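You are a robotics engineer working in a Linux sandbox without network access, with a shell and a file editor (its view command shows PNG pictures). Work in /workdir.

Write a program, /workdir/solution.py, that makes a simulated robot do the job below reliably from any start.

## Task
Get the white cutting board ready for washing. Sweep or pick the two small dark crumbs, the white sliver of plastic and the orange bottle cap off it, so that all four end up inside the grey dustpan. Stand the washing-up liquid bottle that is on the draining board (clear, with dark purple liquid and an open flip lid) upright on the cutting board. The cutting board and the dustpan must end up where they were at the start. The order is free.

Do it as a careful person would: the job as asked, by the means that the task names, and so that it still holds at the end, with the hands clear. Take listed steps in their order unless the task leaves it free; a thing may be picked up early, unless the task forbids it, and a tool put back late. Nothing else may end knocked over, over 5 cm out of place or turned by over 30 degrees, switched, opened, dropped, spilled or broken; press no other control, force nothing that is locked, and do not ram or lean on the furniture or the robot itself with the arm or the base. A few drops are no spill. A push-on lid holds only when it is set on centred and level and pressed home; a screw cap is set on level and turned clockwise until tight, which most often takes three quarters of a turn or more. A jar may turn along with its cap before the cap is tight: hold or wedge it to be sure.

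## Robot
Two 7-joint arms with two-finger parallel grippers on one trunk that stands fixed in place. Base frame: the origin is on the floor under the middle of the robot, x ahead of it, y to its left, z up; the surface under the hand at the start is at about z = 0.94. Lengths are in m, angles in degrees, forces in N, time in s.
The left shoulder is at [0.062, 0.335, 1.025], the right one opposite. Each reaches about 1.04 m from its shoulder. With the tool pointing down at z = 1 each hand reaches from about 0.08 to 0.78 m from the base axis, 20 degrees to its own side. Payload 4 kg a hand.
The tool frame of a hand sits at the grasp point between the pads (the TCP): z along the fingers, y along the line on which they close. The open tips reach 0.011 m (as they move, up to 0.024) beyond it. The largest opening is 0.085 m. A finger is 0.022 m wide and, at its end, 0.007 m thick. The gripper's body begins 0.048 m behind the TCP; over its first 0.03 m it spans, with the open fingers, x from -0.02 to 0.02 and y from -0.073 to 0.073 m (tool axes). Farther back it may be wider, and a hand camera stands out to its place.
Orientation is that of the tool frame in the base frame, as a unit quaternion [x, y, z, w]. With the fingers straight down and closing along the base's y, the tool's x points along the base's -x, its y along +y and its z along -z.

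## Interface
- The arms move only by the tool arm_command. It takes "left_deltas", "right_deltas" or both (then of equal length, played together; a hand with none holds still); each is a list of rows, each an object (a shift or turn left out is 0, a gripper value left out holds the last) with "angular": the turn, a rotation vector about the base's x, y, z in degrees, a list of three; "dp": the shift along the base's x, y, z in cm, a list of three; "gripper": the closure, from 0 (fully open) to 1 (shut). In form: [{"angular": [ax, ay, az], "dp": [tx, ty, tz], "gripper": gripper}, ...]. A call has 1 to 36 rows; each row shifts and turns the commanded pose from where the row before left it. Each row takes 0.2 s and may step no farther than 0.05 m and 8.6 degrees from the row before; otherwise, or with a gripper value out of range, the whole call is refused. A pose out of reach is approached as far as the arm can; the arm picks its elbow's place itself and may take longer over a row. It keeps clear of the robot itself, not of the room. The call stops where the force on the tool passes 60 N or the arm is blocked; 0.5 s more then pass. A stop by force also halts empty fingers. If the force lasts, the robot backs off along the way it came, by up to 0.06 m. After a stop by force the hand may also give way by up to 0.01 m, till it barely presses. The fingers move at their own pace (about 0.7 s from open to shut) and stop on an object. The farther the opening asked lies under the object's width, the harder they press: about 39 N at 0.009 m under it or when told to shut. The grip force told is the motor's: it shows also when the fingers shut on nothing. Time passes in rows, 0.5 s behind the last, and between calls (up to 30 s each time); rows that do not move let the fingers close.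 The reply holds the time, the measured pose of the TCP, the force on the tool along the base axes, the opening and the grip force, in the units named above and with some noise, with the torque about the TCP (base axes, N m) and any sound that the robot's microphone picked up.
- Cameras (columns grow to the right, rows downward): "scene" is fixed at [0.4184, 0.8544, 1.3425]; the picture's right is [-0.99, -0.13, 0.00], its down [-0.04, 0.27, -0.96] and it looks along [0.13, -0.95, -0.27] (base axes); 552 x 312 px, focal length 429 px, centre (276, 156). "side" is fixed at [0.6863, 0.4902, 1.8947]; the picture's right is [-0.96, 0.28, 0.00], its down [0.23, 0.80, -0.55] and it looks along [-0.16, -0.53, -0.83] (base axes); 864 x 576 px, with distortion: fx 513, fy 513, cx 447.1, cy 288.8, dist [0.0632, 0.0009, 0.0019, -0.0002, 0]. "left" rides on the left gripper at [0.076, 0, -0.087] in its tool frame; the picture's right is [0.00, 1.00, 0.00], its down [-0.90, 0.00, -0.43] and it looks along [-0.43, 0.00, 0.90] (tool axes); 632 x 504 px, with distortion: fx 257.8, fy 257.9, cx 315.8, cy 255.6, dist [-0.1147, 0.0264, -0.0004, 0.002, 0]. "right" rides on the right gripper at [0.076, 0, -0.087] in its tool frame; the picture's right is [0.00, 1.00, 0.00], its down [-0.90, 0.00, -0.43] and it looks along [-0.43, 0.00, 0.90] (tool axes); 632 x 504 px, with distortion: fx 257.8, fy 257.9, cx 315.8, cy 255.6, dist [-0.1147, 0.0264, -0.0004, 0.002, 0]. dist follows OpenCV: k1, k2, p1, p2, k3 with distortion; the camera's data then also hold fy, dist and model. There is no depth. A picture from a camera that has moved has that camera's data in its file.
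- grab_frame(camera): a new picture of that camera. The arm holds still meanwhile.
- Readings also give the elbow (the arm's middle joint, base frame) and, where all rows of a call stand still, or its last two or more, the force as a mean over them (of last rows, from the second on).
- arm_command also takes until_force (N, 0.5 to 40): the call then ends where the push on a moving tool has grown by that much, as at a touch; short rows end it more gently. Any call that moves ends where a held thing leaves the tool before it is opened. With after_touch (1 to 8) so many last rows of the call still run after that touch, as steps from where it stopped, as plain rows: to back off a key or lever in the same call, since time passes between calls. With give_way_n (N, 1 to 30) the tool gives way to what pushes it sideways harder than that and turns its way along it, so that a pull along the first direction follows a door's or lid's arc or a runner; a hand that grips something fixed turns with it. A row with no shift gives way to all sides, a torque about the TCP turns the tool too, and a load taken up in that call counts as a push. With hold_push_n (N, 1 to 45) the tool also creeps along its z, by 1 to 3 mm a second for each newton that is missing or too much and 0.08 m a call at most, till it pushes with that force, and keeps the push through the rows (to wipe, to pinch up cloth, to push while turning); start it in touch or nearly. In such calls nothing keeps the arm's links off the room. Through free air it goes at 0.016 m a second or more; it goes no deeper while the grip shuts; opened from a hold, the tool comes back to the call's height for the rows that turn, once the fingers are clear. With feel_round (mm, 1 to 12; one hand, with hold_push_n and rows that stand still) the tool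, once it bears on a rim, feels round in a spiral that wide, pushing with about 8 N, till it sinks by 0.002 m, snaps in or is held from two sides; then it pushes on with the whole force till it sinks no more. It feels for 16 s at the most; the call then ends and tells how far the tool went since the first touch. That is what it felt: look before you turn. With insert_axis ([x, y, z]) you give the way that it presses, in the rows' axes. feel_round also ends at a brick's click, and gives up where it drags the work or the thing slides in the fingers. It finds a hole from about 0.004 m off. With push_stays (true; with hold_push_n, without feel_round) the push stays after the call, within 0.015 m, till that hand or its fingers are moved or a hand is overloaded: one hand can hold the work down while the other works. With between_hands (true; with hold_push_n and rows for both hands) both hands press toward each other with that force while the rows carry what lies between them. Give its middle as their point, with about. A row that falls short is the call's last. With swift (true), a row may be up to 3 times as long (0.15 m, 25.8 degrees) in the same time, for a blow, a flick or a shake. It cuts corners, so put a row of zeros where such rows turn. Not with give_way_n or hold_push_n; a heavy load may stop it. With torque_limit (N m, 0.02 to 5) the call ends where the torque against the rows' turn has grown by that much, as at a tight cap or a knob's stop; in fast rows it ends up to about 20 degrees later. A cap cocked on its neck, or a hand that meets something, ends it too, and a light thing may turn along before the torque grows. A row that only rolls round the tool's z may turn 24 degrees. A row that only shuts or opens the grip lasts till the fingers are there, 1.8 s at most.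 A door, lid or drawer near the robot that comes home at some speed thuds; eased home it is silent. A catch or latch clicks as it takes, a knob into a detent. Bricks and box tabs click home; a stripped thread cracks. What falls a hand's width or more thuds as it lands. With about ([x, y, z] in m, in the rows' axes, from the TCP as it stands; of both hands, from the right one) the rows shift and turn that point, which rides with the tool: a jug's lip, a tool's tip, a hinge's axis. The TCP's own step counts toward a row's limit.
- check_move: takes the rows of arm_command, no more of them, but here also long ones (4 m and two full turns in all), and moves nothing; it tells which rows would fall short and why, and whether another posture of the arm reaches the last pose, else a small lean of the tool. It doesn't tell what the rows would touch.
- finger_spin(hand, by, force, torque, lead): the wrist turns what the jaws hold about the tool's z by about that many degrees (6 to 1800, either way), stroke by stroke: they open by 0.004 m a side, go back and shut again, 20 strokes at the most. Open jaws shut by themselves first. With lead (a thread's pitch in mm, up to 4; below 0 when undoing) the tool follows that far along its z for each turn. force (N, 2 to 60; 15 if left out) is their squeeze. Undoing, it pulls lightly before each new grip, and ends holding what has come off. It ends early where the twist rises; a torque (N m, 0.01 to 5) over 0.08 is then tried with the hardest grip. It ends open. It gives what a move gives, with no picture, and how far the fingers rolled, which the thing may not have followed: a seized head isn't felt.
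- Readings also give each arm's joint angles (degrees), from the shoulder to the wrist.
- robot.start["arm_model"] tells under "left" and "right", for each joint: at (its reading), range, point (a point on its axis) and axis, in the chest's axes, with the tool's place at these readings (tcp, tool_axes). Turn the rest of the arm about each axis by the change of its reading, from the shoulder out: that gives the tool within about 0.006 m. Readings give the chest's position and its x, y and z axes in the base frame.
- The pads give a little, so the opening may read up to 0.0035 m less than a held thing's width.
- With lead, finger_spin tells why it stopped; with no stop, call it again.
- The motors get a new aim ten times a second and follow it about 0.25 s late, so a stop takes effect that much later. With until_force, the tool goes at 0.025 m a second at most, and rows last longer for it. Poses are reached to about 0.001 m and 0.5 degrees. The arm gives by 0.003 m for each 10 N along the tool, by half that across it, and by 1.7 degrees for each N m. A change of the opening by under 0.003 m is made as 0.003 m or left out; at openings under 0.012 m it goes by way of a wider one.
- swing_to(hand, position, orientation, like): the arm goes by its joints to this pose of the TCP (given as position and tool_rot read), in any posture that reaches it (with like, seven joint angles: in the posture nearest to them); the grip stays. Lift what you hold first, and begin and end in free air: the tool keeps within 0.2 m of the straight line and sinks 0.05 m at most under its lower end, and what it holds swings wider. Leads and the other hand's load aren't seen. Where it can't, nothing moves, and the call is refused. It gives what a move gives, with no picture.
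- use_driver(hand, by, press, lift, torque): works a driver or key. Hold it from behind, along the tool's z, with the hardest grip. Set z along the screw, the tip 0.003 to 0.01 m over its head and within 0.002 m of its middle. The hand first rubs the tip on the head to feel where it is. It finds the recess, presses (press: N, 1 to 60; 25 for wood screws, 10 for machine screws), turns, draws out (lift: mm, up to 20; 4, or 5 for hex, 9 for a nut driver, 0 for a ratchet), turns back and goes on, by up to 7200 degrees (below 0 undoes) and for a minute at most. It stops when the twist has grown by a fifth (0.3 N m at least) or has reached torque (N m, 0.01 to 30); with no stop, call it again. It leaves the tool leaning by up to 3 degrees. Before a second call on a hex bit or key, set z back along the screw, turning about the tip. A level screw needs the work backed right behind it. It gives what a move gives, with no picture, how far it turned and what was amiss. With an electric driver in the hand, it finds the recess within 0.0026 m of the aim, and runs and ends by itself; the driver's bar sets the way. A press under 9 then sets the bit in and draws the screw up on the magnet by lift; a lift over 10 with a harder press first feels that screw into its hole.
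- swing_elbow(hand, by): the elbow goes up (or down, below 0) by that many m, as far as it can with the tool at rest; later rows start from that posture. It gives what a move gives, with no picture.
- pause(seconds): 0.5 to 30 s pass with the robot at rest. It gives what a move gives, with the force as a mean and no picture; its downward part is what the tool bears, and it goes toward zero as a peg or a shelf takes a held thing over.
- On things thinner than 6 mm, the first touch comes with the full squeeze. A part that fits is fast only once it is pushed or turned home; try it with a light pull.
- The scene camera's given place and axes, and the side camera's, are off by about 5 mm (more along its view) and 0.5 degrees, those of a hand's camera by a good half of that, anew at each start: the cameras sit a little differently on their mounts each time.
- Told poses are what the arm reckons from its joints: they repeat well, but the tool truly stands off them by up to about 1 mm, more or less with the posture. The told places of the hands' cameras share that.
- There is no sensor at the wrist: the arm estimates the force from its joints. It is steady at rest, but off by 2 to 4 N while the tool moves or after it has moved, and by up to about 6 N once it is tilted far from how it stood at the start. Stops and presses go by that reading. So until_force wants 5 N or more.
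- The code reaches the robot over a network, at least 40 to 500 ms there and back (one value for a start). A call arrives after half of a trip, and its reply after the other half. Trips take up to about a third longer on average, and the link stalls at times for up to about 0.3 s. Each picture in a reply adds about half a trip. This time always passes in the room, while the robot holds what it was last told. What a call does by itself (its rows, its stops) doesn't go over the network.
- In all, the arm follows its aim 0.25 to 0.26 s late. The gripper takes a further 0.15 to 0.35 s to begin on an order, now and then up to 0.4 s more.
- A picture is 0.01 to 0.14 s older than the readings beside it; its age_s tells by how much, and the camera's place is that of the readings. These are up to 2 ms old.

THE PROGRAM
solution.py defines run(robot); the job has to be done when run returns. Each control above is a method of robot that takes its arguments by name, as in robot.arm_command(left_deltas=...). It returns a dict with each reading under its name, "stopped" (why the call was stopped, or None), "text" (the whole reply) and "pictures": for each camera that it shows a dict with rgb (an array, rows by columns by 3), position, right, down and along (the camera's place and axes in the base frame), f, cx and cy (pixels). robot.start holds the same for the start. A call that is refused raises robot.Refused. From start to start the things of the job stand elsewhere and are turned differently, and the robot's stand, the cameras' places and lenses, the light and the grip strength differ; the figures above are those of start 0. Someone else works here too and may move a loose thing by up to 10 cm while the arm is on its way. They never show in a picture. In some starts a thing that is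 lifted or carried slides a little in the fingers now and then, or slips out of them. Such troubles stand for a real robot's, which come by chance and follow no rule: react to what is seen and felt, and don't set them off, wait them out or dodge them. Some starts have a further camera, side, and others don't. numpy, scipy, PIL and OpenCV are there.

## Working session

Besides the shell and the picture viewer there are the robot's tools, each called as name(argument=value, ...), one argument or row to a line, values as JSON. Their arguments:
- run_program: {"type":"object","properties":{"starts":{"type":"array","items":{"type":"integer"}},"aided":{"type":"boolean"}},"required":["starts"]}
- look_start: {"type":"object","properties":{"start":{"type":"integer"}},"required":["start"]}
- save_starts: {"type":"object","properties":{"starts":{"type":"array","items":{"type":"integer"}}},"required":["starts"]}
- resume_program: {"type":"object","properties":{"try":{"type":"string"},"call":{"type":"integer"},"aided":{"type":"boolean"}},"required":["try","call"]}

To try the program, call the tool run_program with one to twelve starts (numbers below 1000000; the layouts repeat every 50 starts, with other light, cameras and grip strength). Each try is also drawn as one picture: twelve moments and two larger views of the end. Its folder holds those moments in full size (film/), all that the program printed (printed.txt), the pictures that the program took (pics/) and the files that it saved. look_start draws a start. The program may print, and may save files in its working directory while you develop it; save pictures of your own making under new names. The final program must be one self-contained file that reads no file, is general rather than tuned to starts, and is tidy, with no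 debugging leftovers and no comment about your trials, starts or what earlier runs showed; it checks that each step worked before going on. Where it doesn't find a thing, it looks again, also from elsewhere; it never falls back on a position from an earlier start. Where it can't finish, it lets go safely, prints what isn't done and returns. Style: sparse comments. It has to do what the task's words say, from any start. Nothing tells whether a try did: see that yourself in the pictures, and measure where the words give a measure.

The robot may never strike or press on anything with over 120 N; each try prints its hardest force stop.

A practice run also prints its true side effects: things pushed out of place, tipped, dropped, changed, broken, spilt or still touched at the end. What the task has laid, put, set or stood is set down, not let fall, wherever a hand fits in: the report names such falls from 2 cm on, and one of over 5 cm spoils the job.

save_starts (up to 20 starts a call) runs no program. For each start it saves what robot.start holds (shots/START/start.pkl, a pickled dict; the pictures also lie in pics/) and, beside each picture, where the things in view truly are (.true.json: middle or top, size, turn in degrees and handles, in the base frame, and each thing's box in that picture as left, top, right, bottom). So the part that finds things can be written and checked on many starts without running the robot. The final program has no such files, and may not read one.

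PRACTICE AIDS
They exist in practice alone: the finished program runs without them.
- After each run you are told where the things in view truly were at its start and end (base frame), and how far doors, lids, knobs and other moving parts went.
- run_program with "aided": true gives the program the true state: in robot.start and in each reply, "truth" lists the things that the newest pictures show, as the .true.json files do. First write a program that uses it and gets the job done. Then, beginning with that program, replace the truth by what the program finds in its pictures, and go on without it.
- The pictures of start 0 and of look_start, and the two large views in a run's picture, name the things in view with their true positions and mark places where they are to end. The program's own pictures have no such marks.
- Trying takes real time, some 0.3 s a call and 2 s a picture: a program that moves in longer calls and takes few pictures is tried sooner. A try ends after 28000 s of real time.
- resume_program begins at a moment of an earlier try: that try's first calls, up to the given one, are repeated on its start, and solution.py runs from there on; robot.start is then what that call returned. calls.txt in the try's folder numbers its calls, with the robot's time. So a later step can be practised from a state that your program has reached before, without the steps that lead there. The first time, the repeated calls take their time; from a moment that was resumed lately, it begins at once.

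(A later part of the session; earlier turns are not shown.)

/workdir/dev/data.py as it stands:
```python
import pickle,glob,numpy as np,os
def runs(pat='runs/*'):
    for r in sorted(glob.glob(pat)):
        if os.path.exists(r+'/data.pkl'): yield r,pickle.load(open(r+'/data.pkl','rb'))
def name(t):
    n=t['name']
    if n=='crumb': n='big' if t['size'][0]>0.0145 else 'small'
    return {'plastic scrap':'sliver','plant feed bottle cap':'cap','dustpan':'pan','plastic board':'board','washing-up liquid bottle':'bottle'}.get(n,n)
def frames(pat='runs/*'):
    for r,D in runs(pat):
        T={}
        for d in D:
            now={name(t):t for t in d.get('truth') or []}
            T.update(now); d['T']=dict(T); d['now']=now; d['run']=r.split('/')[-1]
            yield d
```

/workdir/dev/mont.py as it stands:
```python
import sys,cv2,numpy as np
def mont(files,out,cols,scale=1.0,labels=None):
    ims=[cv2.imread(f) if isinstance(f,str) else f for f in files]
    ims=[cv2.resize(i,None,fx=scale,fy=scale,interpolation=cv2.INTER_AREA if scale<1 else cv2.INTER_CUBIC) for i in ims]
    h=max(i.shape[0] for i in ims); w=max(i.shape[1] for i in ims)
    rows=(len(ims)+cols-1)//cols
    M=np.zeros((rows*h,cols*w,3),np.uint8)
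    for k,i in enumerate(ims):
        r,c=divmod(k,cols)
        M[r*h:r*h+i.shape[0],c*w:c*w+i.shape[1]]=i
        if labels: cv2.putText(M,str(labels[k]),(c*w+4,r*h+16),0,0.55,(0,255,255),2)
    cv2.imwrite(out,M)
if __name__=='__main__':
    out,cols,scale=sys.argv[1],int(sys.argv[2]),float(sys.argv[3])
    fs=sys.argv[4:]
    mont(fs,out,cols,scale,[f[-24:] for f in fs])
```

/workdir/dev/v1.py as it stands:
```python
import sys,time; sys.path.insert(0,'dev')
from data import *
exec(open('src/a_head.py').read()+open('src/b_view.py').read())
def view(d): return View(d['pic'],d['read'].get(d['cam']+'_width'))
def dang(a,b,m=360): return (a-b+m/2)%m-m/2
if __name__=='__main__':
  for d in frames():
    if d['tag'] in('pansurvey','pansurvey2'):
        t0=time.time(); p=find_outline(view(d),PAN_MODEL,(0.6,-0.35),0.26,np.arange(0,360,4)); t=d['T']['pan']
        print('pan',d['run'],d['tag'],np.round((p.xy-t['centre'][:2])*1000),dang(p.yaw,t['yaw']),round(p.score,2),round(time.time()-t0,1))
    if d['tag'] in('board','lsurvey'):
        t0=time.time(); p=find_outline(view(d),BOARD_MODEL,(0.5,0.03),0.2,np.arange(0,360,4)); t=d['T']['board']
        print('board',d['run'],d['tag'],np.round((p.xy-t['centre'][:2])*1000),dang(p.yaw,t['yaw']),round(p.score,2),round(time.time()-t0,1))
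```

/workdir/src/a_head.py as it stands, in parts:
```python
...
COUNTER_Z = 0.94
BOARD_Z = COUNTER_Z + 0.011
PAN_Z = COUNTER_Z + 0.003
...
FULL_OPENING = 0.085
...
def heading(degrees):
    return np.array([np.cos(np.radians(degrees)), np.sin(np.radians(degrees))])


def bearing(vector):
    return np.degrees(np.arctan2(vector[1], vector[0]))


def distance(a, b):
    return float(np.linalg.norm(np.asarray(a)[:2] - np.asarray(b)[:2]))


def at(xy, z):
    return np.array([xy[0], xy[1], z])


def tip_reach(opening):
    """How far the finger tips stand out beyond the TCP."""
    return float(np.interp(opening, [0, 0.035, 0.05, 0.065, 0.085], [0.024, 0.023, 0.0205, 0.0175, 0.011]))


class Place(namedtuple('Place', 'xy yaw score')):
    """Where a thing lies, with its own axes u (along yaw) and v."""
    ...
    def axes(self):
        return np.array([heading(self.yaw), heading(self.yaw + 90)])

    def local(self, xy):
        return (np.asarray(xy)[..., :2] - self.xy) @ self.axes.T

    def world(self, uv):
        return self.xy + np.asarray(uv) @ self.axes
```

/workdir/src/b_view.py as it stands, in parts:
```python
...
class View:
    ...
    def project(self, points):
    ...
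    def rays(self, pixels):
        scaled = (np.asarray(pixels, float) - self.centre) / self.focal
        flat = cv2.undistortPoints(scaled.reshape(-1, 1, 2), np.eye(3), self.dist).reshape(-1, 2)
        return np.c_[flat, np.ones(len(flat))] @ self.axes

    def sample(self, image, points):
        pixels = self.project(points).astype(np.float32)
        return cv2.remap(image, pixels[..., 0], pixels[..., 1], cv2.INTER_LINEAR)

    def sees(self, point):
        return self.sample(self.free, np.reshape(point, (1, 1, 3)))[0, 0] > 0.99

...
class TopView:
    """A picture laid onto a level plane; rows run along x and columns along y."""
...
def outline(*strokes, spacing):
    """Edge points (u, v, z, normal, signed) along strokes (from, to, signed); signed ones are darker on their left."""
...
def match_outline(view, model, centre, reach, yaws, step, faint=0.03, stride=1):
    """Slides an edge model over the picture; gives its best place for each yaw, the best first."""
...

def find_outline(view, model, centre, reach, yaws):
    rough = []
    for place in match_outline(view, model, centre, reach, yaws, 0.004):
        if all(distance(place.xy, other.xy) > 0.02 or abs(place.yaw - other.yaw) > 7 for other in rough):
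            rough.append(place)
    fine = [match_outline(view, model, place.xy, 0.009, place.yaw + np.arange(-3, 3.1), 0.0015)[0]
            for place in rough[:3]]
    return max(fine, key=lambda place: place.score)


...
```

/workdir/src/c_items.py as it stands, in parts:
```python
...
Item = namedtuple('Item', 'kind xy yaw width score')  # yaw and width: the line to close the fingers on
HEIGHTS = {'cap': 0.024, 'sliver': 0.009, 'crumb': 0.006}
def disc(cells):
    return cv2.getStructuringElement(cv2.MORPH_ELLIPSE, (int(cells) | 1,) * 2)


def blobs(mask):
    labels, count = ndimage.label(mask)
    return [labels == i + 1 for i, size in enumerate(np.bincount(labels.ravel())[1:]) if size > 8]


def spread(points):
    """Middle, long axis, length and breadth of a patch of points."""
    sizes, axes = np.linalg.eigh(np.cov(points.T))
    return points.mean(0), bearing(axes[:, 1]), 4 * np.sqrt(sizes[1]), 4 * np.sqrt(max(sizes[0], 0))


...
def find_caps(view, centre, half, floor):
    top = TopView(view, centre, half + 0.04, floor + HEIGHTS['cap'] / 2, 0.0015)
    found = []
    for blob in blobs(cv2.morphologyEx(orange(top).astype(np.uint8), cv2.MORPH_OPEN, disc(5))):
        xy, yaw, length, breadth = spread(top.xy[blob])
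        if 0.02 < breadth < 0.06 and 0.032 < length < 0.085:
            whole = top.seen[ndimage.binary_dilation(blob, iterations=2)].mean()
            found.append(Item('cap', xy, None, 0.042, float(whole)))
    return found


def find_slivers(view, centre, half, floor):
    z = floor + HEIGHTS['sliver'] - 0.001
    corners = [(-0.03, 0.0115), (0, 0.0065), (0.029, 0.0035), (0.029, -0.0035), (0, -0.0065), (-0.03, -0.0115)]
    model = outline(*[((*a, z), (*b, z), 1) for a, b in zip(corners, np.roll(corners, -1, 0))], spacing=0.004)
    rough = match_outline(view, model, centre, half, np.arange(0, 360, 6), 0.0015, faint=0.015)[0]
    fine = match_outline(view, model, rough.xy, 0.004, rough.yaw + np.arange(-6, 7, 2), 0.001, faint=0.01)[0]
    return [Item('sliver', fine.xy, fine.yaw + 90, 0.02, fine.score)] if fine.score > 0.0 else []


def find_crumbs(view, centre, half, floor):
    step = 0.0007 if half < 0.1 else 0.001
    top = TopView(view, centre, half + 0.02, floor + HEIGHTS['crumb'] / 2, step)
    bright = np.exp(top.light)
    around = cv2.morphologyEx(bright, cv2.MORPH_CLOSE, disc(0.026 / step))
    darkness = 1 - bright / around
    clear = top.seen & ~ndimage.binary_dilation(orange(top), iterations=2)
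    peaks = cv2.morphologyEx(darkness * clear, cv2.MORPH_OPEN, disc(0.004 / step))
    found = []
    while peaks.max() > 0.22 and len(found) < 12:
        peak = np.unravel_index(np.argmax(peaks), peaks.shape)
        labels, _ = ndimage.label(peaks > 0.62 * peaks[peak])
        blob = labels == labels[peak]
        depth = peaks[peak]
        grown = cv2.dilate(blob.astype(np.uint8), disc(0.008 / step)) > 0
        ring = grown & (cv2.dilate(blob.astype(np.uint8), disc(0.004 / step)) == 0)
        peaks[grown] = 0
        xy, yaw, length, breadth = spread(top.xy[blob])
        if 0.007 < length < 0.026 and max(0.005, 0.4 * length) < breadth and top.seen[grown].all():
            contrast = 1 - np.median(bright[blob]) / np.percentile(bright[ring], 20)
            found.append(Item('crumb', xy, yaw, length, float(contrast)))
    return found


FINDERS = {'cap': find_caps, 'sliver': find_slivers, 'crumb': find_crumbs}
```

View /workdir/dev/m1.png

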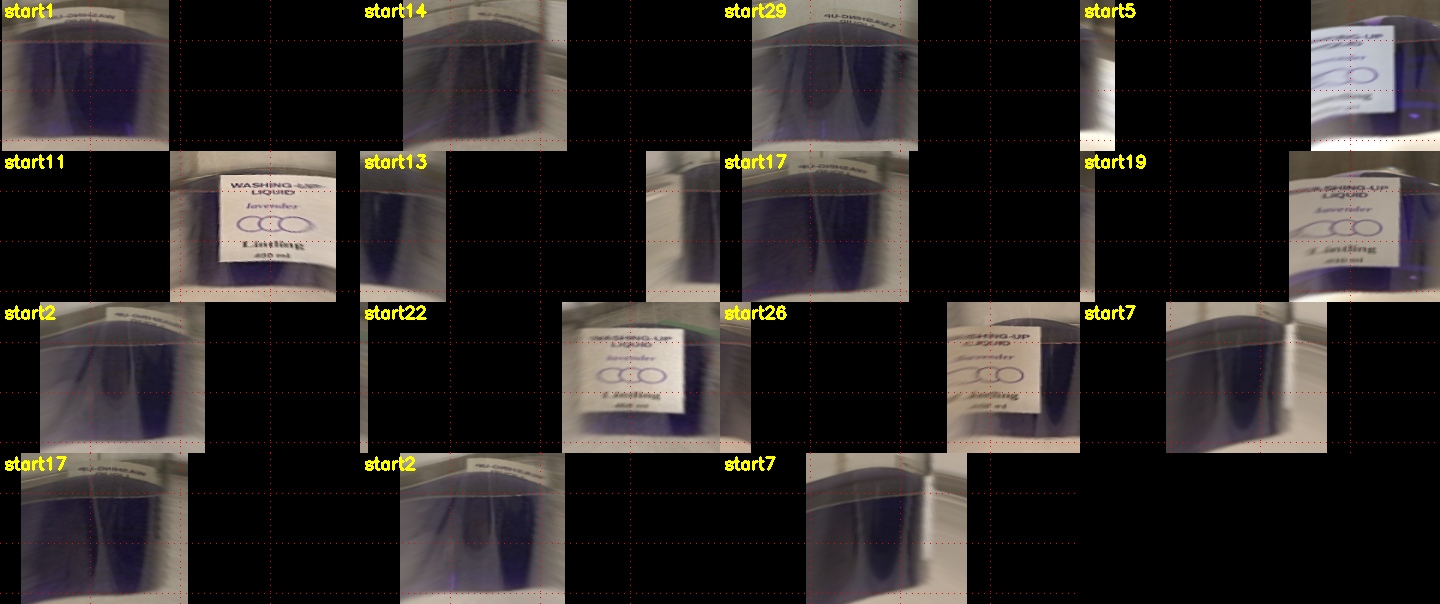

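```bash
cd /workdir && cat > src/d_bottle.py <<'E'
# ---------------------------------------------------------------- bottle

BOTTLE_HALF = np.array([0.0325, 0.021])
LIQUID, LABEL = (0.004, 0.098), (0.028, 0.114)


def purple(view):
    log = np.log(cv2.GaussianBlur(view.rgb, (0, 0), 1.0) + 8)
    red, green, blue = np.moveaxis(log - np.median(log[view.free > 0], axis=0), 2, 0)
    mask = (blue - green > 0.1) & (red - green > -0.03) & (green < -0.45) & (view.free > 0)
    labels, _ = ndimage.label(mask)
    vivid = ndimage.binary_opening(mask & (blue - green > 0.25) & (red - green > 0.02))
    return np.isin(labels, labels[vivid])


def liquid_shape(view, place, foot, corner, shape):
    """What is seen of the liquid in a bottle that stands there, drawn into a window of the picture."""
    def ring(angles):
        return np.c_[np.cos(np.radians(angles)), np.sin(np.radians(angles))]

    def draw(unit, heights, value):
        xy = place.world(unit * BOTTLE_HALF)
        pixels = view.project(np.vstack([np.c_[xy, np.full(len(xy), foot + z)] for z in heights])) - corner
        pixels = np.round(np.clip(pixels, -1000, 2000) * 16).astype(np.int32).reshape(2, -1, 2)
        contour = cv2.convexHull(np.vstack(pixels)) if value else np.vstack([pixels[0], pixels[1][::-1]])
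        cv2.fillPoly(canvas, [contour], value, cv2.LINE_AA, 4)

    canvas = np.zeros(shape, np.uint8)
    draw(ring(np.arange(0, 360, 20)), LIQUID, 255)
    label = ring(np.linspace(220, 322, 12))
    facing = np.sum((place.local(view.origin) - label * BOTTLE_HALF) * label / BOTTLE_HALF, axis=1) > 0
    if facing.sum() > 1:
        draw(label[facing], LABEL, 0)
    return canvas / 255


def find_bottle(view, foot, allowed):
    """Fits the bottle to each purple patch; the score is the overlap of the two."""
    mask = purple(view)
    best = None
    patches = blobs(cv2.dilate(mask.astype(np.uint8), disc(13)))
    for patch in sorted(patches, key=lambda patch: -(patch & mask).sum())[:4]:
        rows, cols = np.nonzero(patch & mask)
        ray = view.rays([[cols.mean(), rows.mean()]])[0]
        guess = view.origin[:2] + ray[:2] * (foot + np.mean(LIQUID) - view.origin[2]) / min(ray[2], -0.05)
        if len(rows) < 30 or not allowed(guess):
            continue
        margin = int(12 + 0.4 * max(np.ptp(rows), np.ptp(cols)))
        top, left = max(rows.min() - margin, 0), max(cols.min() - margin, 0)
        window = np.s_[top:rows.max() + margin, left:cols.max() + margin]
        seen, free = mask[window], view.free[window]

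        def misfit(x):
            drawn = liquid_shape(view, Place(x[:2] / 1000, x[2], 0), foot, (left, top), seen.shape)
            hidden = 0.2 * np.sum(drawn * (1 - free))
            return -np.sum(drawn * seen) / (np.sum(np.maximum(drawn * free, seen)) + hidden)

        for yaw in range(0, 360, 60):
            x = np.array([*guess * 1000, yaw])
            fit = minimize(misfit, x, method='Nelder-Mead', options={
                'initial_simplex': np.vstack([x, x + np.diag([10, 10, 25])]), 'xatol': 0.7, 'fatol': 0.002})
            if best is None or -fit.fun > best.score:
                best = Place(fit.x[:2] / 1000, fit.x[2] % 360, -fit.fun)
    return best


E
cat > dev/v6.py <<'E'
from v1 import *
from mont import mont
exec(open('src/c_items.py').read()+open('src/d_bottle.py').read())
out=[];lab=[]; import collections; R=collections.defaultdict(list)
for d in frames('runs/00[78]*'):
    if d['tag'] in('lsurvey','above','pre','pre2','released') and d['cam']!='scene':
        v=view(d); t=d['T']['bottle']; t0=time.time()
        if not v.sees(at(t['centre'],0.99)): print('hidden',d['run'],d['tag']); continue
        p=find_bottle(v,t['foot_top_z'][0],lambda xy:0.25<xy[0]<1 and -0.2<xy[1]<0.5)
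        if p is None: print('MISS',d['run'],d['tag']); continue
        u=np.array(t['centre'][:2])-v.origin[:2]; e=Place(np.array(t['centre'][:2]),bearing(u),0).local(p.xy)*1000
        R[d['tag']].append('%d,%d,%d,%.2f'%(*e.round(),dang(p.yaw,t['yaw']),p.score))
        if d['tag'] in('lsurvey','pre','pre2'):
            px=v.project(at(t['centre'],0.99)).astype(int); im=np.clip(v.rgb[:,:,::-1],0,255).astype(np.uint8).copy()
            for m,c in((purple(v),(0,255,0)),(liquid_shape(v,p,t['foot_top_z'][0],(0,0),v.free.shape)>0.5,(0,0,255))):
                cv2.drawContours(im,cv2.findContours(m.astype(np.uint8),cv2.RETR_LIST,cv2.CHAIN_APPROX_NONE)[0],-1,c,1)
            im=cv2.copyMakeBorder(im,100,100,100,100,0); out.append(im[px[1]:px[1]+200,px[0]+35:px[0]+165].copy()); lab.append(d['run'][4:])
for k in R: print(k,' | '.join(R[k]))
print(time.time()-t0)
mont(out,'dev/m1.png',12,1.0,lab)
E
python dev/v6.py
```

```text
hidden 007_start14 lsurvey
hidden 007_start29 lsurvey
hidden 008_start11 lsurvey
hidden 008_start2 lsurvey
hidden 008_start22 lsurvey
lsurvey 2,-5,-15,0.89 | -1,2,0,0.64 | -7,3,11,0.82 | 11,-4,-42,0.86 | 0,-8,-3,0.65 | -3,0,-1,0.79 | 2,-14,-5,0.66
above 4,-2,51,0.79 | -3,1,-24,0.31 | 87,-4,-158,0.34 | -3,-1,164,0.39 | 91,-1,-9,0.37 | 100,-1,15,0.40 | -2,-6,-146,0.42 | -4,0,27,0.30 | 4,6,-166,0.46 | 2,-4,144,0.24 | -1,-4,159,0.28 | 95,4,-17,0.35
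pre 0,-1,12,0.92 | 2,1,-18,0.74 | -4,0,-11,0.87 | 3,2,-3,0.87 | 3,-1,-1,0.68 | 0,4,11,0.61 | -5,5,-13,0.76 | -1,1,-1,0.78 | 0,1,-9,0.88 | 3,0,0,0.68 | 2,0,-1,0.79 | -4,9,176,0.63
pre2 1,-2,16,0.91 | 32,1,1,0.47 | 0,1,-17,0.68 | 2,3,-1,0.81 | 61,13,-169,0.22 | 38,-4,-172,0.48 | -2,5,-17,0.84 | -3,2,3,0.65 | 0,-2,142,0.64 | 1,1,1,0.65 | 49,-10,162,0.36 | 105,6,47,0.38
released 0,-2,10,0.94 | 61,-5,-146,0.43 | -2,0,-8,0.89 | 3,3,-2,0.82 | 1,-1,-2,0.61 | 1,-8,174,0.59 | -4,5,-6,0.91 | -2,2,0,0.80 | 0,1,-5,0.85 | 3,0,1,0.61 | 3,0,-3,0.77 | -2,7,170,0.76
0.13685917854309082
```

View /workdir/dev/m1.png

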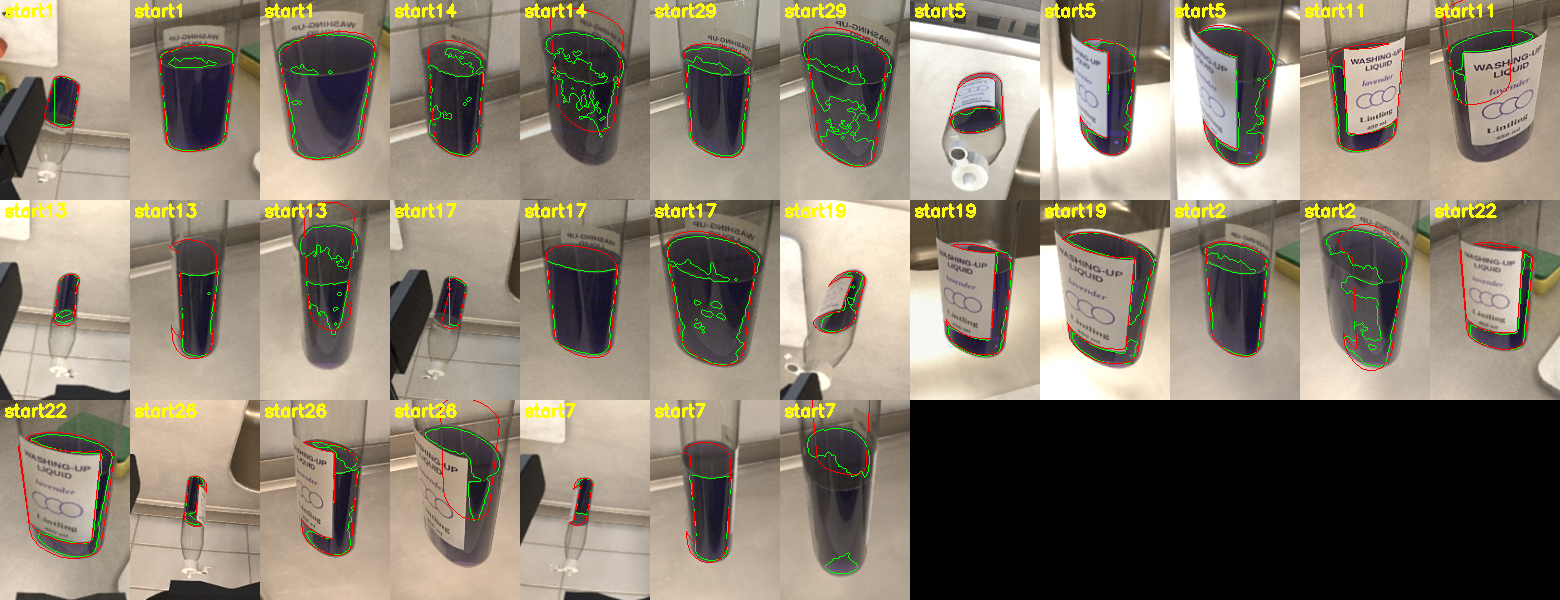

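```bash
cd /workdir && python - <<'E'
s=open('src/d_bottle.py').read()
a=s.index('def purple'); b=s.index('def liquid_shape')
s=s[:a]+'''def purple(view):
    """How much each pixel looks like the liquid, from 0 to 1; reflections wash its colour out."""
    log = np.log(cv2.GaussianBlur(view.rgb, (0, 0), 1.0) + 8)
    red, green, blue = np.moveaxis(log - np.median(log[view.free > 0], axis=0), 2, 0)
    hue = np.clip((blue - green) / 0.14, 0, 1) * (red - green > -0.04)
    return hue * np.clip((-green - 0.15) / 0.35, 0, 1) * view.free, (blue - green > 0.17) & (red - green > 0.02)


'''+s[b:]
a=s.index('def find_bottle')
s=s[:a]+'''def find_bottle(view, foot, allowed):
    """Fits the bottle to each purple patch; the score is the overlap of the two."""
    liquid, vivid = purple(view)
    seeds = ndimage.binary_opening(vivid & (liquid > 0.8))
    best = None
    patches = blobs(cv2.dilate(seeds.astype(np.uint8), disc(15)))
    for patch in sorted(patches, key=lambda patch: -(patch & seeds).sum())[:4]:
        rows, cols = np.nonzero(patch & seeds)
        ray = view.rays([[cols.mean(), rows.mean()]])[0]
        guess = view.origin + ray * (foot + np.mean(LIQUID) - view.origin[2]) / min(ray[2], -0.05)
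        if len(rows) < 12 or not allowed(guess[:2]):
            continue
        margin = int(0.11 * view.focal[0] / np.linalg.norm(guess - view.origin))
        top, left = max(int(rows.mean()) - margin, 0), max(int(cols.mean()) - margin, 0)
        window = np.s_[top:int(rows.mean()) + margin, left:int(cols.mean()) + margin]
        gain = (liquid[window] - 0.3) * view.free[window]

        def drawn(x):
            return liquid_shape(view, Place(x[:2] / 1000, x[2], 0), foot, (left, top), gain.shape)

        starts = [np.array([*guess[:2] * 1000, yaw]) for yaw in range(0, 360, 45)]
        fit = min((minimize(lambda x: -np.sum(drawn(x) * gain), x, method='Nelder-Mead', options={
            'initial_simplex': np.vstack([x, x + np.diag([15, 15, 25])]), 'xatol': 0.7, 'fatol': 1}) for x in starts),
            key=lambda fit: fit.fun)
        shape = drawn(fit.x)
        band = cv2.dilate(shape, disc(0.2 * margin)) - shape
        score = np.sum(shape * liquid[window]) / (np.sum(shape) + np.sum(band * liquid[window]) + 1)
        if best is None or score > best.score:
            best = Place(fit.x[:2] / 1000, fit.x[2] % 360, float(score))
    return best


'''
open('src/d_bottle.py','w').write(s)
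s=open('dev/v6.py').read().replace('(purple(v),','(purple(v)[0]>0.3,').replace("in('lsurvey','pre','pre2')","in('above','pre','pre2')")
open('dev/v6.py','w').write(s)
E
python dev/v6.py
```

```text
hidden 007_start14 lsurvey
hidden 007_start29 lsurvey
hidden 008_start11 lsurvey
hidden 008_start2 lsurvey
hidden 008_start22 lsurvey
lsurvey -1,-8,6,0.72 | 2,3,-169,0.40 | -10,3,4,0.85 | 5,-9,1,0.55 | -2,-6,1,0.71 | -2,-3,-8,0.81 | 3,-11,3,0.78
above 2,0,19,0.79 | 3,3,-13,0.59 | -1,0,-15,0.60 | 2,3,-1,0.69 | 1,0,-1,0.61 | 5,0,5,0.52 | -1,7,-17,0.66 | -3,3,1,0.66 | 0,0,-18,0.59 | 4,1,1,0.59 | 2,0,-2,0.55 | -1,9,-179,0.50
pre 0,0,0,0.93 | 0,3,-4,0.81 | -7,0,-6,0.90 | 3,1,-6,0.88 | 2,-1,-1,0.76 | 2,0,0,0.74 | -3,4,-2,0.90 | -2,0,-3,0.82 | -1,1,-2,0.89 | 2,-1,-1,0.71 | 2,-2,-5,0.81 | -3,7,166,0.78
pre2 0,-1,0,0.92 | 2,3,-6,0.70 | -2,1,-6,0.79 | 1,1,-5,0.84 | 1,1,0,0.69 | 4,-1,-2,0.66 | -4,4,-5,0.86 | -3,1,1,0.82 | 0,1,-6,0.75 | 1,0,0,0.69 | 2,-2,-3,0.73 | -2,6,173,0.64
released 0,-1,2,0.94 | 59,-4,-147,0.44 | -3,0,-3,0.91 | 1,1,-7,0.86 | 1,0,0,0.73 | 5,-1,-4,0.79 | -4,4,-2,0.93 | -2,1,-1,0.82 | 0,1,0,0.89 | 2,-1,-1,0.72 | 3,-1,-7,0.81 | -1,4,1,0.80
0.170731782913208
```

View /workdir/dev/m1.png

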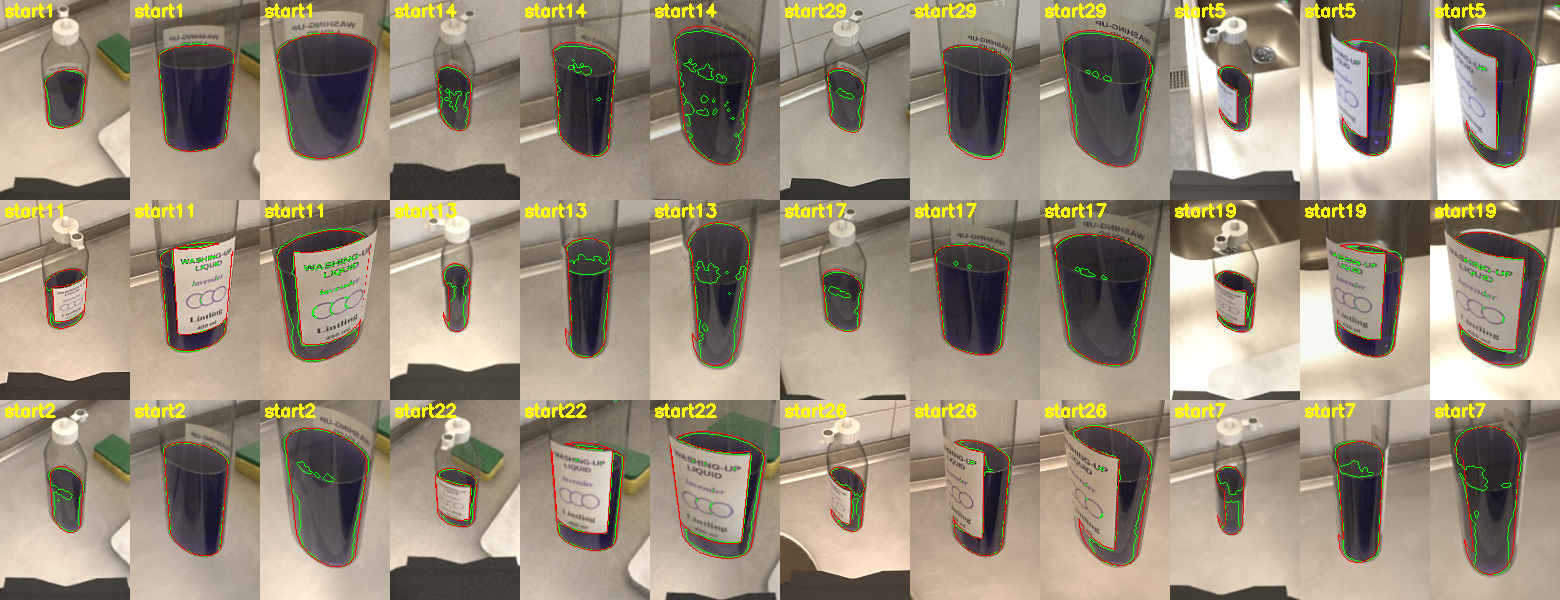

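```bash
cd /workdir && cat > dev/v7.py <<'E'
from v1 import *
from mont import mont
out=[];lab=[]
for d in frames('runs/00[78]*'):
    if d['tag'] in('board','pre') and d['run'][-3:] in('rt7','rt2','t19','t13'):
        v=view(d); h=d['cam']; w=d['read'][h+'_width']; R=Rotation.from_quat(d['read'][h+'_tool_rot']); p=np.array(d['read'][h+'_position'])
        im=cv2.resize(np.clip(v.rgb[270:370,170:462,::-1]*1.3,0,255).astype(np.uint8),None,fx=2.5,fy=2.5,interpolation=cv2.INTER_CUBIC)
        for x in(-0.011,0.011):
            for y in (-w/2,w/2,-w/2-0.007,w/2+0.007):
                q=(v.project(p+R.apply([x,y,tip_reach(w)]))-[170,270]+0.5)*2.5; cv2.circle(im,tuple(q.round().astype(int).tolist()),2,(0,0,255),-1)
        out.append(im); lab.append(d['run'][4:]+h)
mont(out,'dev/m1.png',2,1.0,lab)
E
python dev/v7.py
```

```text
(no output)
```

View /workdir/dev/m1.png

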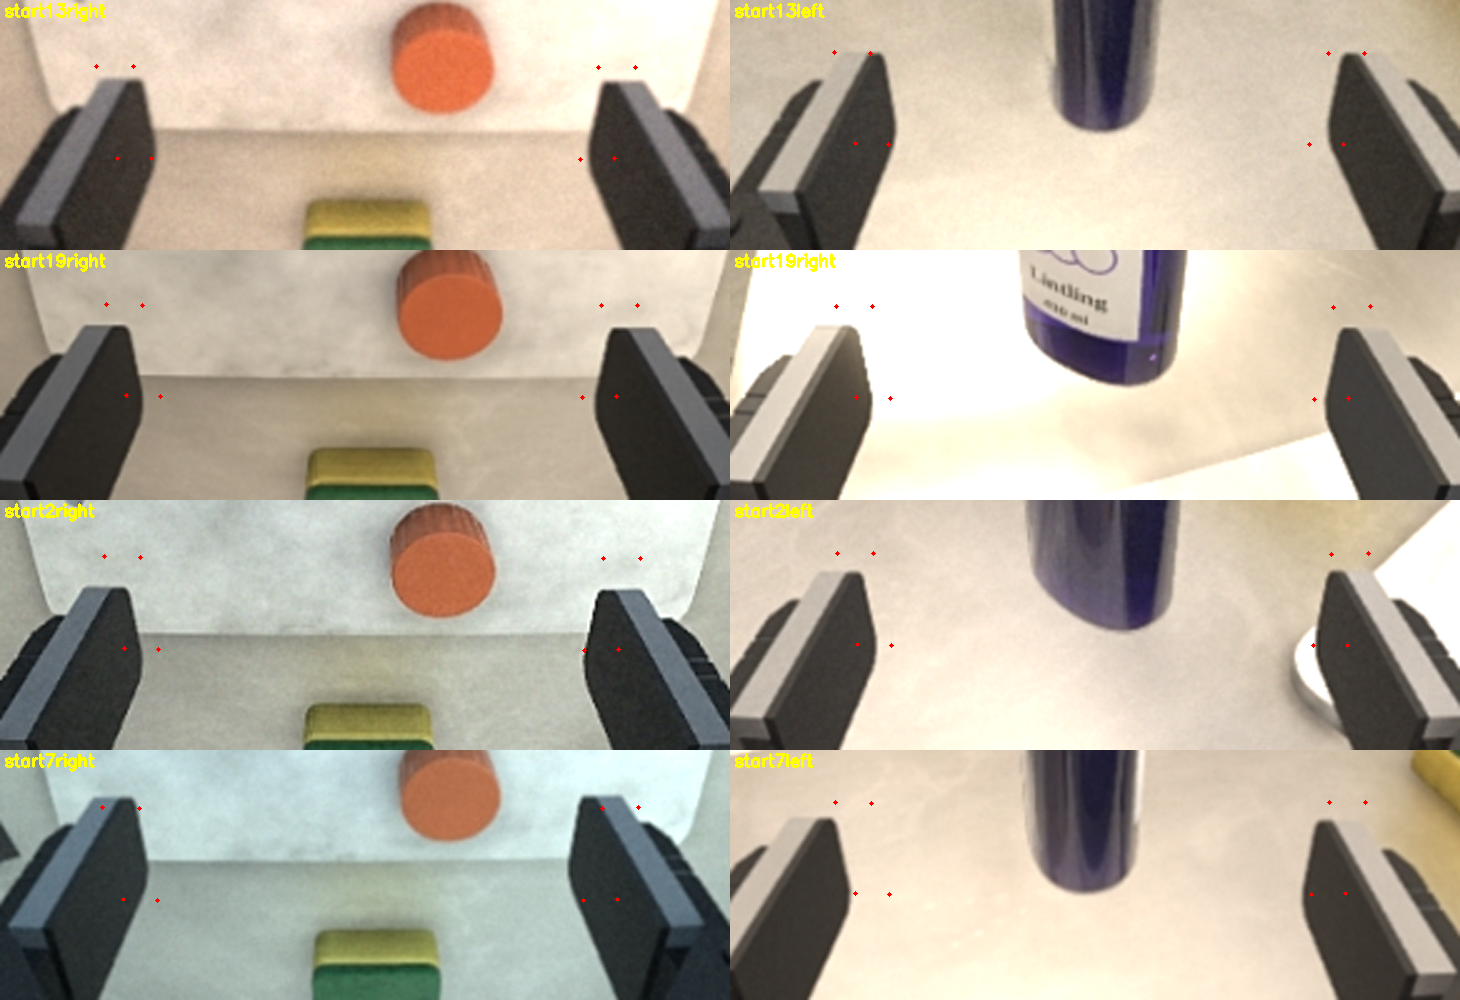

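```bash
cd /workdir && cat > src/b2_calib.py <<'E'
def camera_offset(view, position, rotation):
    """How far a hand camera sits off its told place, in tool axes, judged by the dark pads of the open fingers."""
    light = cv2.GaussianBlur(np.log(view.rgb.mean(2) + 20), (0, 0), 1.0)
    corners = np.array([(0.011, -0.015), (0.011, 0.004), (0.008, 0.011), (-0.008, 0.011), (-0.011, 0.004),
                        (-0.011, -0.015)])
    rim = np.vstack([np.linspace(a, b, 7)[1:-1] for a, b in zip(corners, corners[1:])])
    shifts = np.moveaxis(np.mgrid[-18:18.1:0.5, -18:18.1:0.5], 0, -1).reshape(-1, 1, 2)
    found = []
    for side in (-1, 1):
        pixels = view.project(position + rotation.apply(np.insert(rim, 1, side * FULL_OPENING / 2, axis=1)))
        normals = np.gradient(pixels, axis=0) @ [[0, -1], [1, 0]]
        normals *= (np.sign(np.sum(normals * (pixels - pixels.mean(0)), axis=1))
                    / np.linalg.norm(normals, axis=1))[:, None]
        outside, inside = (cv2.remap(light, (pixels + shifts + s * normals).astype(np.float32), None,
                                     cv2.INTER_LINEAR) for s in (1.5, -1.5))
        contrast = np.tanh(3 * (outside - inside)).mean(1)
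        if contrast.max() < 0.45:
            return None
        found.append(shifts[np.argmax(contrast), 0])
    if abs(found[0][1] - found[1][1]) > 4 or abs(found[0][0] - found[1][0]) > 18:
        return None
    depth = (position + rotation.apply([0, 0, 0.006]) - view.origin) @ view.axes[2]
    return rotation.inv().apply(-depth * (np.mean(found, axis=0) / view.focal) @ view.axes[:2])


E
cat > dev/v8.py <<'E'
from v1 import *
exec(open('src/b2_calib.py').read()+open('src/c_items.py').read()+open('src/d_bottle.py').read())
def pose(d): h=d['cam']; return np.array(d['read'][h+'_position']),Rotation.from_quat(d['read'][h+'_tool_rot'])
import collections
np.set_printoptions(precision=1,suppress=True,linewidth=200)
if __name__=='__main__':
  OFF={}; E=collections.defaultdict(list); S=collections.defaultdict(list)
  for d in frames('runs/00[478]*'):
    if d['cam']=='scene' or d['cam']=='side': continue
    k=(d['run'],d['cam']); p,R=pose(d)
    if d['read'][d['cam']+'_width']>0.084:
        o=camera_offset(view(d),p,R); S[k].append(o)
        if o is not None and d['tag'] in('board','lsurvey'): OFF[k]=o
    if k not in OFF: continue
    for cal in (0,1):
        v=view(d); v.origin+=R.apply(OFF[k])*cal
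        if d['tag'].startswith('pre ') and d['run']>'005':
            n={'plant':'cap','plastic':'sliver','crumb_big':'big','crumb_small':'small'}[d['tag'].split()[1]]; t=d['T'][n]
            if abs(t['foot_top_z'][0]-BOARD_Z)>0.003: continue
            F=FINDERS.get(n,find_crumbs)(v,p[:2],0.02,BOARD_Z); f=min(F,key=lambda f:distance(f.xy,t['centre']))
            E[n,cal].append(R.inv().apply(at(f.xy-t['centre'][:2],0))[:2]*1000)
        if d['tag']=='pre':
            t=d['T']['bottle']; f=find_bottle(v,COUNTER_Z,lambda xy:True); E['bottle',cal].append(R.inv().apply(at(f.xy-t['centre'][:2],0))[[2,1]]*1000)
  for k in S:
    a=np.array([o for o in S[k] if o is not None])*1000; print(k,len(a),len(S[k]),np.median(a,0),np.ptp(a,axis=0)) if len(a)<len(S[k]) or np.ptp(a,axis=0).max()>0.8 else 0
  for k in sorted(E): a=np.array(E[k]); print(k,len(a),a.mean(0),a.std(0),a.min(0),a.max(0))
E
python dev/v8.py 2>&1 | grep -v Warn
```

```text
('007_start1', 'left') 7 7 [-0.1 -1.  -0. ] [0.6 1.  0.3]
('007_start14', 'left') 6 7 [-0.3  2.9 -0.1] [0.6 0.5 0.3]
('007_start5', 'right') 9 9 [-1.6  1.1 -0.8] [0.7 0.9 0.3]
('008_start13', 'right') 3 3 [ 0.7 -0.2  0.3] [1.2 1.1 0.6]
('008_start17', 'left') 6 6 [2.3 2.8 1.1] [1.  0.3 0.5]
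('008_start17', 'right') 3 3 [-2.8  4.3 -1.3] [0.9 0.4 0.4]
('008_start19', 'right') 8 8 [0.4 0.5 0.2] [1.  0.8 0.5]
('008_start2', 'left') 5 6 [0.3 0.9 0.1] [0.6 0.6 0.3]
('008_start22', 'left') 6 6 [-1.5 -0.6 -0.7] [0.8 0.6 0.4]
('008_start26', 'left') 6 6 [-2.  -0.8 -0.9] [0.8 1.1 0.4]
('008_start7', 'left') 6 6 [0.  4.5 0. ] [0.6 0.8 0.3]
('big', 0) 12 [ 1.2 -1.4] [2.5 1.3] [-3.2 -4.7] [5.3 0.4]
('big', 1) 12 [-0.5 -0.1] [1.  0.6] [-2.5 -0.8] [1.5 0.9]
('bottle', 0) 11 [-0.4 -1.1] [2.9 2.4] [-6.4 -6.7] [2.6 1.5]
('bottle', 1) 11 [-1.  -0.3] [0.6 1. ] [-2.4 -2.6] [0.1 0.9]
('cap', 0) 14 [-2.7 -1.2] [2.9 1.4] [-8.9 -4.6] [1.  0.7]
('cap', 1) 14 [-5. -0.] [0.7 0.4] [-6.1 -0.7] [-2.9  0.7]
('sliver', 0) 12 [ 1.5 -1.7] [2.4 1.6] [-2.6 -4.9] [6.  0.6]
('sliver', 1) 12 [ 0.2 -0.3] [1.2 1. ] [-2.1 -2.9] [1.8 1. ]
('small', 0) 12 [ 0.3 -1.7] [2.5 1.7] [-4.7 -5.6] [4.5 0.8]
('small', 1) 12 [-1.4 -0.3] [1.  0.8] [-3.3 -1.6] [0.9 0.6]
```

```bash
cd /workdir && python - <<'E'
s=open('src/c_items.py').read()
s=s.replace("floor + HEIGHTS['cap'] / 2, 0.0015","floor + 0.019, 0.0015")
a=s.index('def find_slivers'); b=s.index('def find_crumbs')
s=s[:a]+'''def find_slivers(view, centre, half, floor):
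    z = floor + HEIGHTS['sliver'] - 0.001
    corners = [(-0.03, 0.0115), (0, 0.0065), (0.029, 0.0035), (0.029, -0.0035), (0, -0.0065), (-0.03, -0.0115)]
    model = outline(*[((*a, z), (*b, z), 1) for a, b in zip(corners, np.roll(corners, -1, 0))], spacing=0.004)
    rough = match_outline(view, model, centre, half, np.arange(0, 360, 6), 0.0015, faint=0.015)
    found = []
    for place in distinct(rough)[:6]:
        place = match_outline(view, model, place.xy, 0.004, place.yaw + np.arange(-6, 7, 2), 0.001, faint=0.01)[0]
        top = TopView(view, place.xy, 0.05, z, 0.001)
        u, v = np.moveaxis(place.local(top.xy), 2, 0)
        edge = np.abs(v) - np.interp(u, [-0.03, 0, 0.029], [0.0115, 0.0065, 0.0035])
        inside = top.seen & (np.abs(u) < 0.027) & (edge < -0.001)
        ring = top.seen & (np.abs(u) < 0.045) & (edge < 0.02) & ((edge > 0.008) | (np.abs(u) > 0.036))
        if inside.sum() > 300 and ring.sum() > 300:
            yellow = top.log[..., 1] - top.log[..., 2]
            lighter = np.median(top.light[inside]) - np.percentile(top.light[ring], 80)
            yellower = np.median(yellow[inside]) - np.median(yellow[ring])
            tipend = top.light[inside&(u>0.02)].mean()-np.mean(top.light[(u>0.031)&(u<0.036)&(np.abs(v)<0.004)])
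            found.append(Item('sliver', place.xy, place.yaw + 90, 0.02, (place.score,lighter,yellower,np.std(top.light[inside]),tipend)))
    return found


'''+s[b:]
s=s.replace("if 0.007 < length < 0.026","if 0.007 < length < 0.026").replace("        xy, yaw, length, breadth = spread(top.xy[blob])\n        if 0.007","        if blob.sum() < 10:\n            continue\n        xy, yaw, length, breadth = spread(top.xy[blob])\n        if 0.007")
open('src/c_items.py','w').write(s)
s=open('src/b_view.py').read()
s=s.replace('''def find_outline(view, model, centre, reach, yaws):
    rough = []
    for place in match_outline(view, model, centre, reach, yaws, 0.004):
        if all(distance(place.xy, other.xy) > 0.02 or abs(place.yaw - other.yaw) > 7 for other in rough):
            rough.append(place)
''','''def distinct(places):
    kept = []
    for place in places:
        if all(distance(place.xy, other.xy) > 0.02 or abs(wrap(place.yaw - other.yaw)) > 20 for other in kept):
            kept.append(place)
    return kept


def find_outline(view, model, centre, reach, yaws):
    rough = distinct(match_outline(view, model, centre, reach, yaws, 0.004))
''')
open('src/b_view.py','w').write(s)
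s=open('src/a_head.py').read()
s=s.replace('''def distance(''','''def wrap(degrees, period=360):
    return (degrees + period / 2) % period - period / 2


def distance(''')
open('src/a_head.py','w').write(s)
E
cat > dev/v9.py <<'E'
from v8 import *
import matplotlib; 
E
cat > dev/v9.py <<'E'
from v8 import *
TP=[];FP=[]
for d in frames():
    tag=d['tag']
    if d['cam']!='right' or not tag.startswith(('board','pre ','pansurvey','overpan')): continue
    v=view(d); T=d['T']
    if tag=='board': c,half,z=T['board']['centre'],0.17,BOARD_Z
    elif tag.startswith('pre '): c,half,z=d['read']['right_position'],0.1,BOARD_Z
    else:
        P=Place(np.array(T['pan']['centre'][:2]),T['pan']['yaw'],0); c,half,z=P.world([0.05,0]),0.2,PAN_Z
    for f in find_slivers(v,np.array(c[:2]),half,z):
        t=T['sliver']
        if distance(f.xy,t['centre'])<0.012 and abs(dang(f.yaw-90,t['yaw'],180))<10:
            if f.score[0]>0.6: TP.append((*f.score,z==BOARD_Z))
        elif distance(f.xy,t['centre'])>0.03: FP.append((*f.score,z==BOARD_Z))
pickle.dump((TP,FP),open('dev/sl.pkl','wb'))
np.set_printoptions(precision=3,suppress=True,linewidth=200)
TP=np.array(TP);FP=np.array(FP)
for b in(0,1):
    a=TP[TP[:,-1]==b]; print(b,len(a)); print(np.percentile(a,[0,10,50,100],axis=0))
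f=FP[(FP[:,0]>0.5)&(FP[:,1]>-0.06)]; print(len(FP),len(f)); print(f[np.argsort(-f[:,0])][:25])
E
python dev/v9.py 2>&1 | grep -v Warn
```

```text
  ret = ret.dtype.type(ret / rcount)
0 32
[[ 0.662  0.309 -0.001  0.015  0.317  0.   ]
 [ 0.739  0.392  0.01   0.029  0.413  0.   ]
 [ 0.916  0.447  0.058  0.051  0.545  0.   ]
 [ 0.963  0.562  0.076  0.168  0.655  0.   ]]
1 26
[[ 0.658 -0.104  0.038  0.02   0.063  1.   ]
 [ 0.717 -0.098  0.038  0.023  0.072  1.   ]
 [ 0.789 -0.031  0.04   0.048  0.098  1.   ]
 [ 0.874  0.015  0.043  0.075  0.187  1.   ]]
797 359
[[ 0.766  0.097  0.012  0.066  0.125  0.   ]
 [ 0.759  0.173  0.076  0.089  0.216  0.   ]
 [ 0.753  0.009  0.003  0.1    0.19   0.   ]
 [ 0.752  0.106  0.034  0.063  0.047  0.   ]
 [ 0.748  0.07   0.028  0.087  0.016  0.   ]
 [ 0.746  0.107  0.053  0.069  0.142  0.   ]
 [ 0.745  0.047 -0.029  0.089  0.016  0.   ]
 [ 0.743  0.014  0.002  0.158  0.05   0.   ]
 [ 0.74   0.006 -0.032  0.088  2.976  0.   ]
 [ 0.729  0.169  0.037  0.042  0.088  0.   ]
 [ 0.726 -0.017 -0.022  0.068  0.024  0.   ]
 [ 0.726 -0.014 -0.035  0.061 -0.053  0.   ]
 [ 0.725  0.125  0.033  0.051  0.041  0.   ]
 [ 0.723  0.034 -0.028  0.075  0.038  0.   ]
 [ 0.722 -0.04  -0.033  0.062 -0.051  0.   ]
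 [ 0.721 -0.014 -0.     0.146  0.023  0.   ]
 [ 0.72   0.097  0.018  0.078  0.231  0.   ]
 [ 0.719  0.04  -0.001  0.08   0.037  0.   ]
 [ 0.716  0.092  0.037  0.044  0.059  0.   ]
 [ 0.716 -0.018  0.002  0.108  0.124  0.   ]
 [ 0.715  0.08  -0.001  0.061  0.034  0.   ]
 [ 0.714 -0.019 -0.012  0.116  0.031  0.   ]
 [ 0.712  0.259 -0.001  0.056  0.122  0.   ]
 [ 0.711  0.047 -0.034  0.09   2.87   0.   ]
 [ 0.71   0.123  0.046  0.074  0.039  0.   ]]
```

```bash
cd /workdir && python - <<'E'
s=open('src/c_items.py').read()
a=s.index("        top = TopView(view, place.xy, 0.05, z, 0.001)"); b=s.index('def find_crumbs')
s=s[:a]+'''        normals = heading(model[:, 3]).T
        colours = []
        for out in (-0.002, 0.002, 0.012):
            xy = place.world(model[:, :2] + out * normals)
            points = np.c_[xy, model[:, 2]][None]
            colours.append(np.log(view.sample(view.rgb, points)[0] + 8))
        seen = view.sample(view.free, points)[0] > 0.99
        inside, outside, around = colours
        rise = (inside - outside).mean(1)
        sides = [rise[seen&(model[:, 3] == normal)].mean() for normal in np.unique(model[:, 3]) if (seen&(model[:, 3] == normal)).any()]
        yellower = np.median((inside - around) @ [0, 1, -1])
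        found.append(Item('sliver', place.xy, place.yaw + 90, 0.02, (place.score,min(sides+[9]),np.median(rise),yellower,np.std(inside.mean(1)),np.median((inside - around).mean(1)),seen.mean())))
    return found


'''+s[b:]
open('src/c_items.py','w').write(s)
s=open('dev/v9.py').read().replace("(FP[:,1]>-0.06)","(FP[:,1]>0.015)").replace("np.argsort(-f[:,0])","np.argsort(-f[:,1])")
open('dev/v9.py','w').write(s)
E
python dev/v9.py 2>&1 | grep -v Warn
```

```text
0 32
[[ 0.662 -0.836 -0.755 -0.047  0.059 -0.654  0.974  0.   ]
 [ 0.739 -0.82  -0.704 -0.041  0.089 -0.604  1.     0.   ]
 [ 0.916 -0.721 -0.609 -0.017  0.118 -0.485  1.     0.   ]
 [ 0.963 -0.255 -0.134  0.015  0.222 -0.261  1.     0.   ]]
1 26
[[ 0.658 -0.629 -0.338 -0.033  0.095 -0.285  1.     1.   ]
 [ 0.717 -0.562 -0.329 -0.029  0.098 -0.267  1.     1.   ]
 [ 0.789 -0.47  -0.319 -0.023  0.169 -0.233  1.     1.   ]
 [ 0.874 -0.333 -0.268  0.009  0.284 -0.175  1.     1.   ]]
797 0
[]
```

```bash
cd /workdir && sed -i 's/model\[:, :2\] + out \* normals/model[:, :2] - out * normals/' src/c_items.py && python dev/v9.py 2>&1 | grep -v Warn
```

```text
0 32
[[ 0.662  0.012  0.134 -0.003  0.036  0.325  0.605  0.   ]
 [ 0.739  0.116  0.187  0.012  0.043  0.394  1.     0.   ]
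 [ 0.916  0.457  0.609  0.048  0.067  0.494  1.     0.   ]
 [ 0.963  0.61   0.755  0.069  0.221  0.572  1.     0.   ]]
1 26
[[0.658 0.145 0.268 0.015 0.034 0.082 0.895 1.   ]
 [0.717 0.17  0.288 0.018 0.047 0.09  0.908 1.   ]
 [0.789 0.194 0.319 0.022 0.079 0.122 1.    1.   ]
 [0.874 0.255 0.338 0.031 0.199 0.149 1.    1.   ]]
797 141
[[ 0.504  0.271  0.448 -0.021  0.272  0.826  0.605  1.   ]
 [ 0.506  0.262  0.272 -0.043  0.336  0.183  0.579  1.   ]
 [ 0.506  0.22   0.25  -0.047  0.387  0.202  0.632  1.   ]
 [ 0.539  0.196  0.257 -0.037  0.465  0.181  0.632  1.   ]
 [ 0.517  0.183  0.301 -0.04   0.336  0.203  0.632  1.   ]
 [ 0.524  0.172  0.266 -0.045  0.322  0.188  0.632  1.   ]
 [ 0.545  0.171  0.172 -0.037  0.242  0.198  0.658  1.   ]
 [ 0.543  0.15   0.242 -0.043  0.456  0.184  0.632  1.   ]
 [ 0.602  0.094  0.31   0.056  0.296  0.455  0.579  0.   ]
 [ 0.637  0.093  0.148 -0.059  0.752  0.329  0.763  0.   ]
 [ 0.513  0.09   0.116  0.011  0.288  0.307  0.842  0.   ]
 [ 0.633  0.09   0.164 -0.041  0.168  0.243  0.789  0.   ]
 [ 0.74   0.082  0.185 -0.045  0.126  0.275  0.921  0.   ]
 [ 0.625  0.08   0.177 -0.076  0.137  0.185  1.     0.   ]
 [ 0.663  0.067  0.237  0.006  0.203  0.448  1.     0.   ]
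 [ 0.692  0.06   0.119  0.004  0.154  0.243  1.     0.   ]
 [ 0.603  0.059  0.225 -0.054  0.111  0.079  0.842  1.   ]
 [ 0.502  0.059  0.096  0.178  0.192  0.257  0.737  1.   ]
 [ 0.663  0.058  0.121 -0.022  0.096 -0.312  0.921  0.   ]
 [ 0.599  0.054  0.661  0.016  0.432 -0.146  0.842  0.   ]
 [ 0.503  0.053  0.09   0.183  0.144  0.466  0.737  1.   ]
 [ 0.553  0.053  0.092 -0.087  0.18   0.125  0.816  0.   ]
 [ 0.687  0.048  0.176  0.039  0.369  0.066  0.816  0.   ]
 [ 0.625  0.047  0.074 -0.007  0.12   0.196  0.895  0.   ]
 [ 0.587  0.046  0.167  0.018  0.194  0.484  0.921  0.   ]]
```

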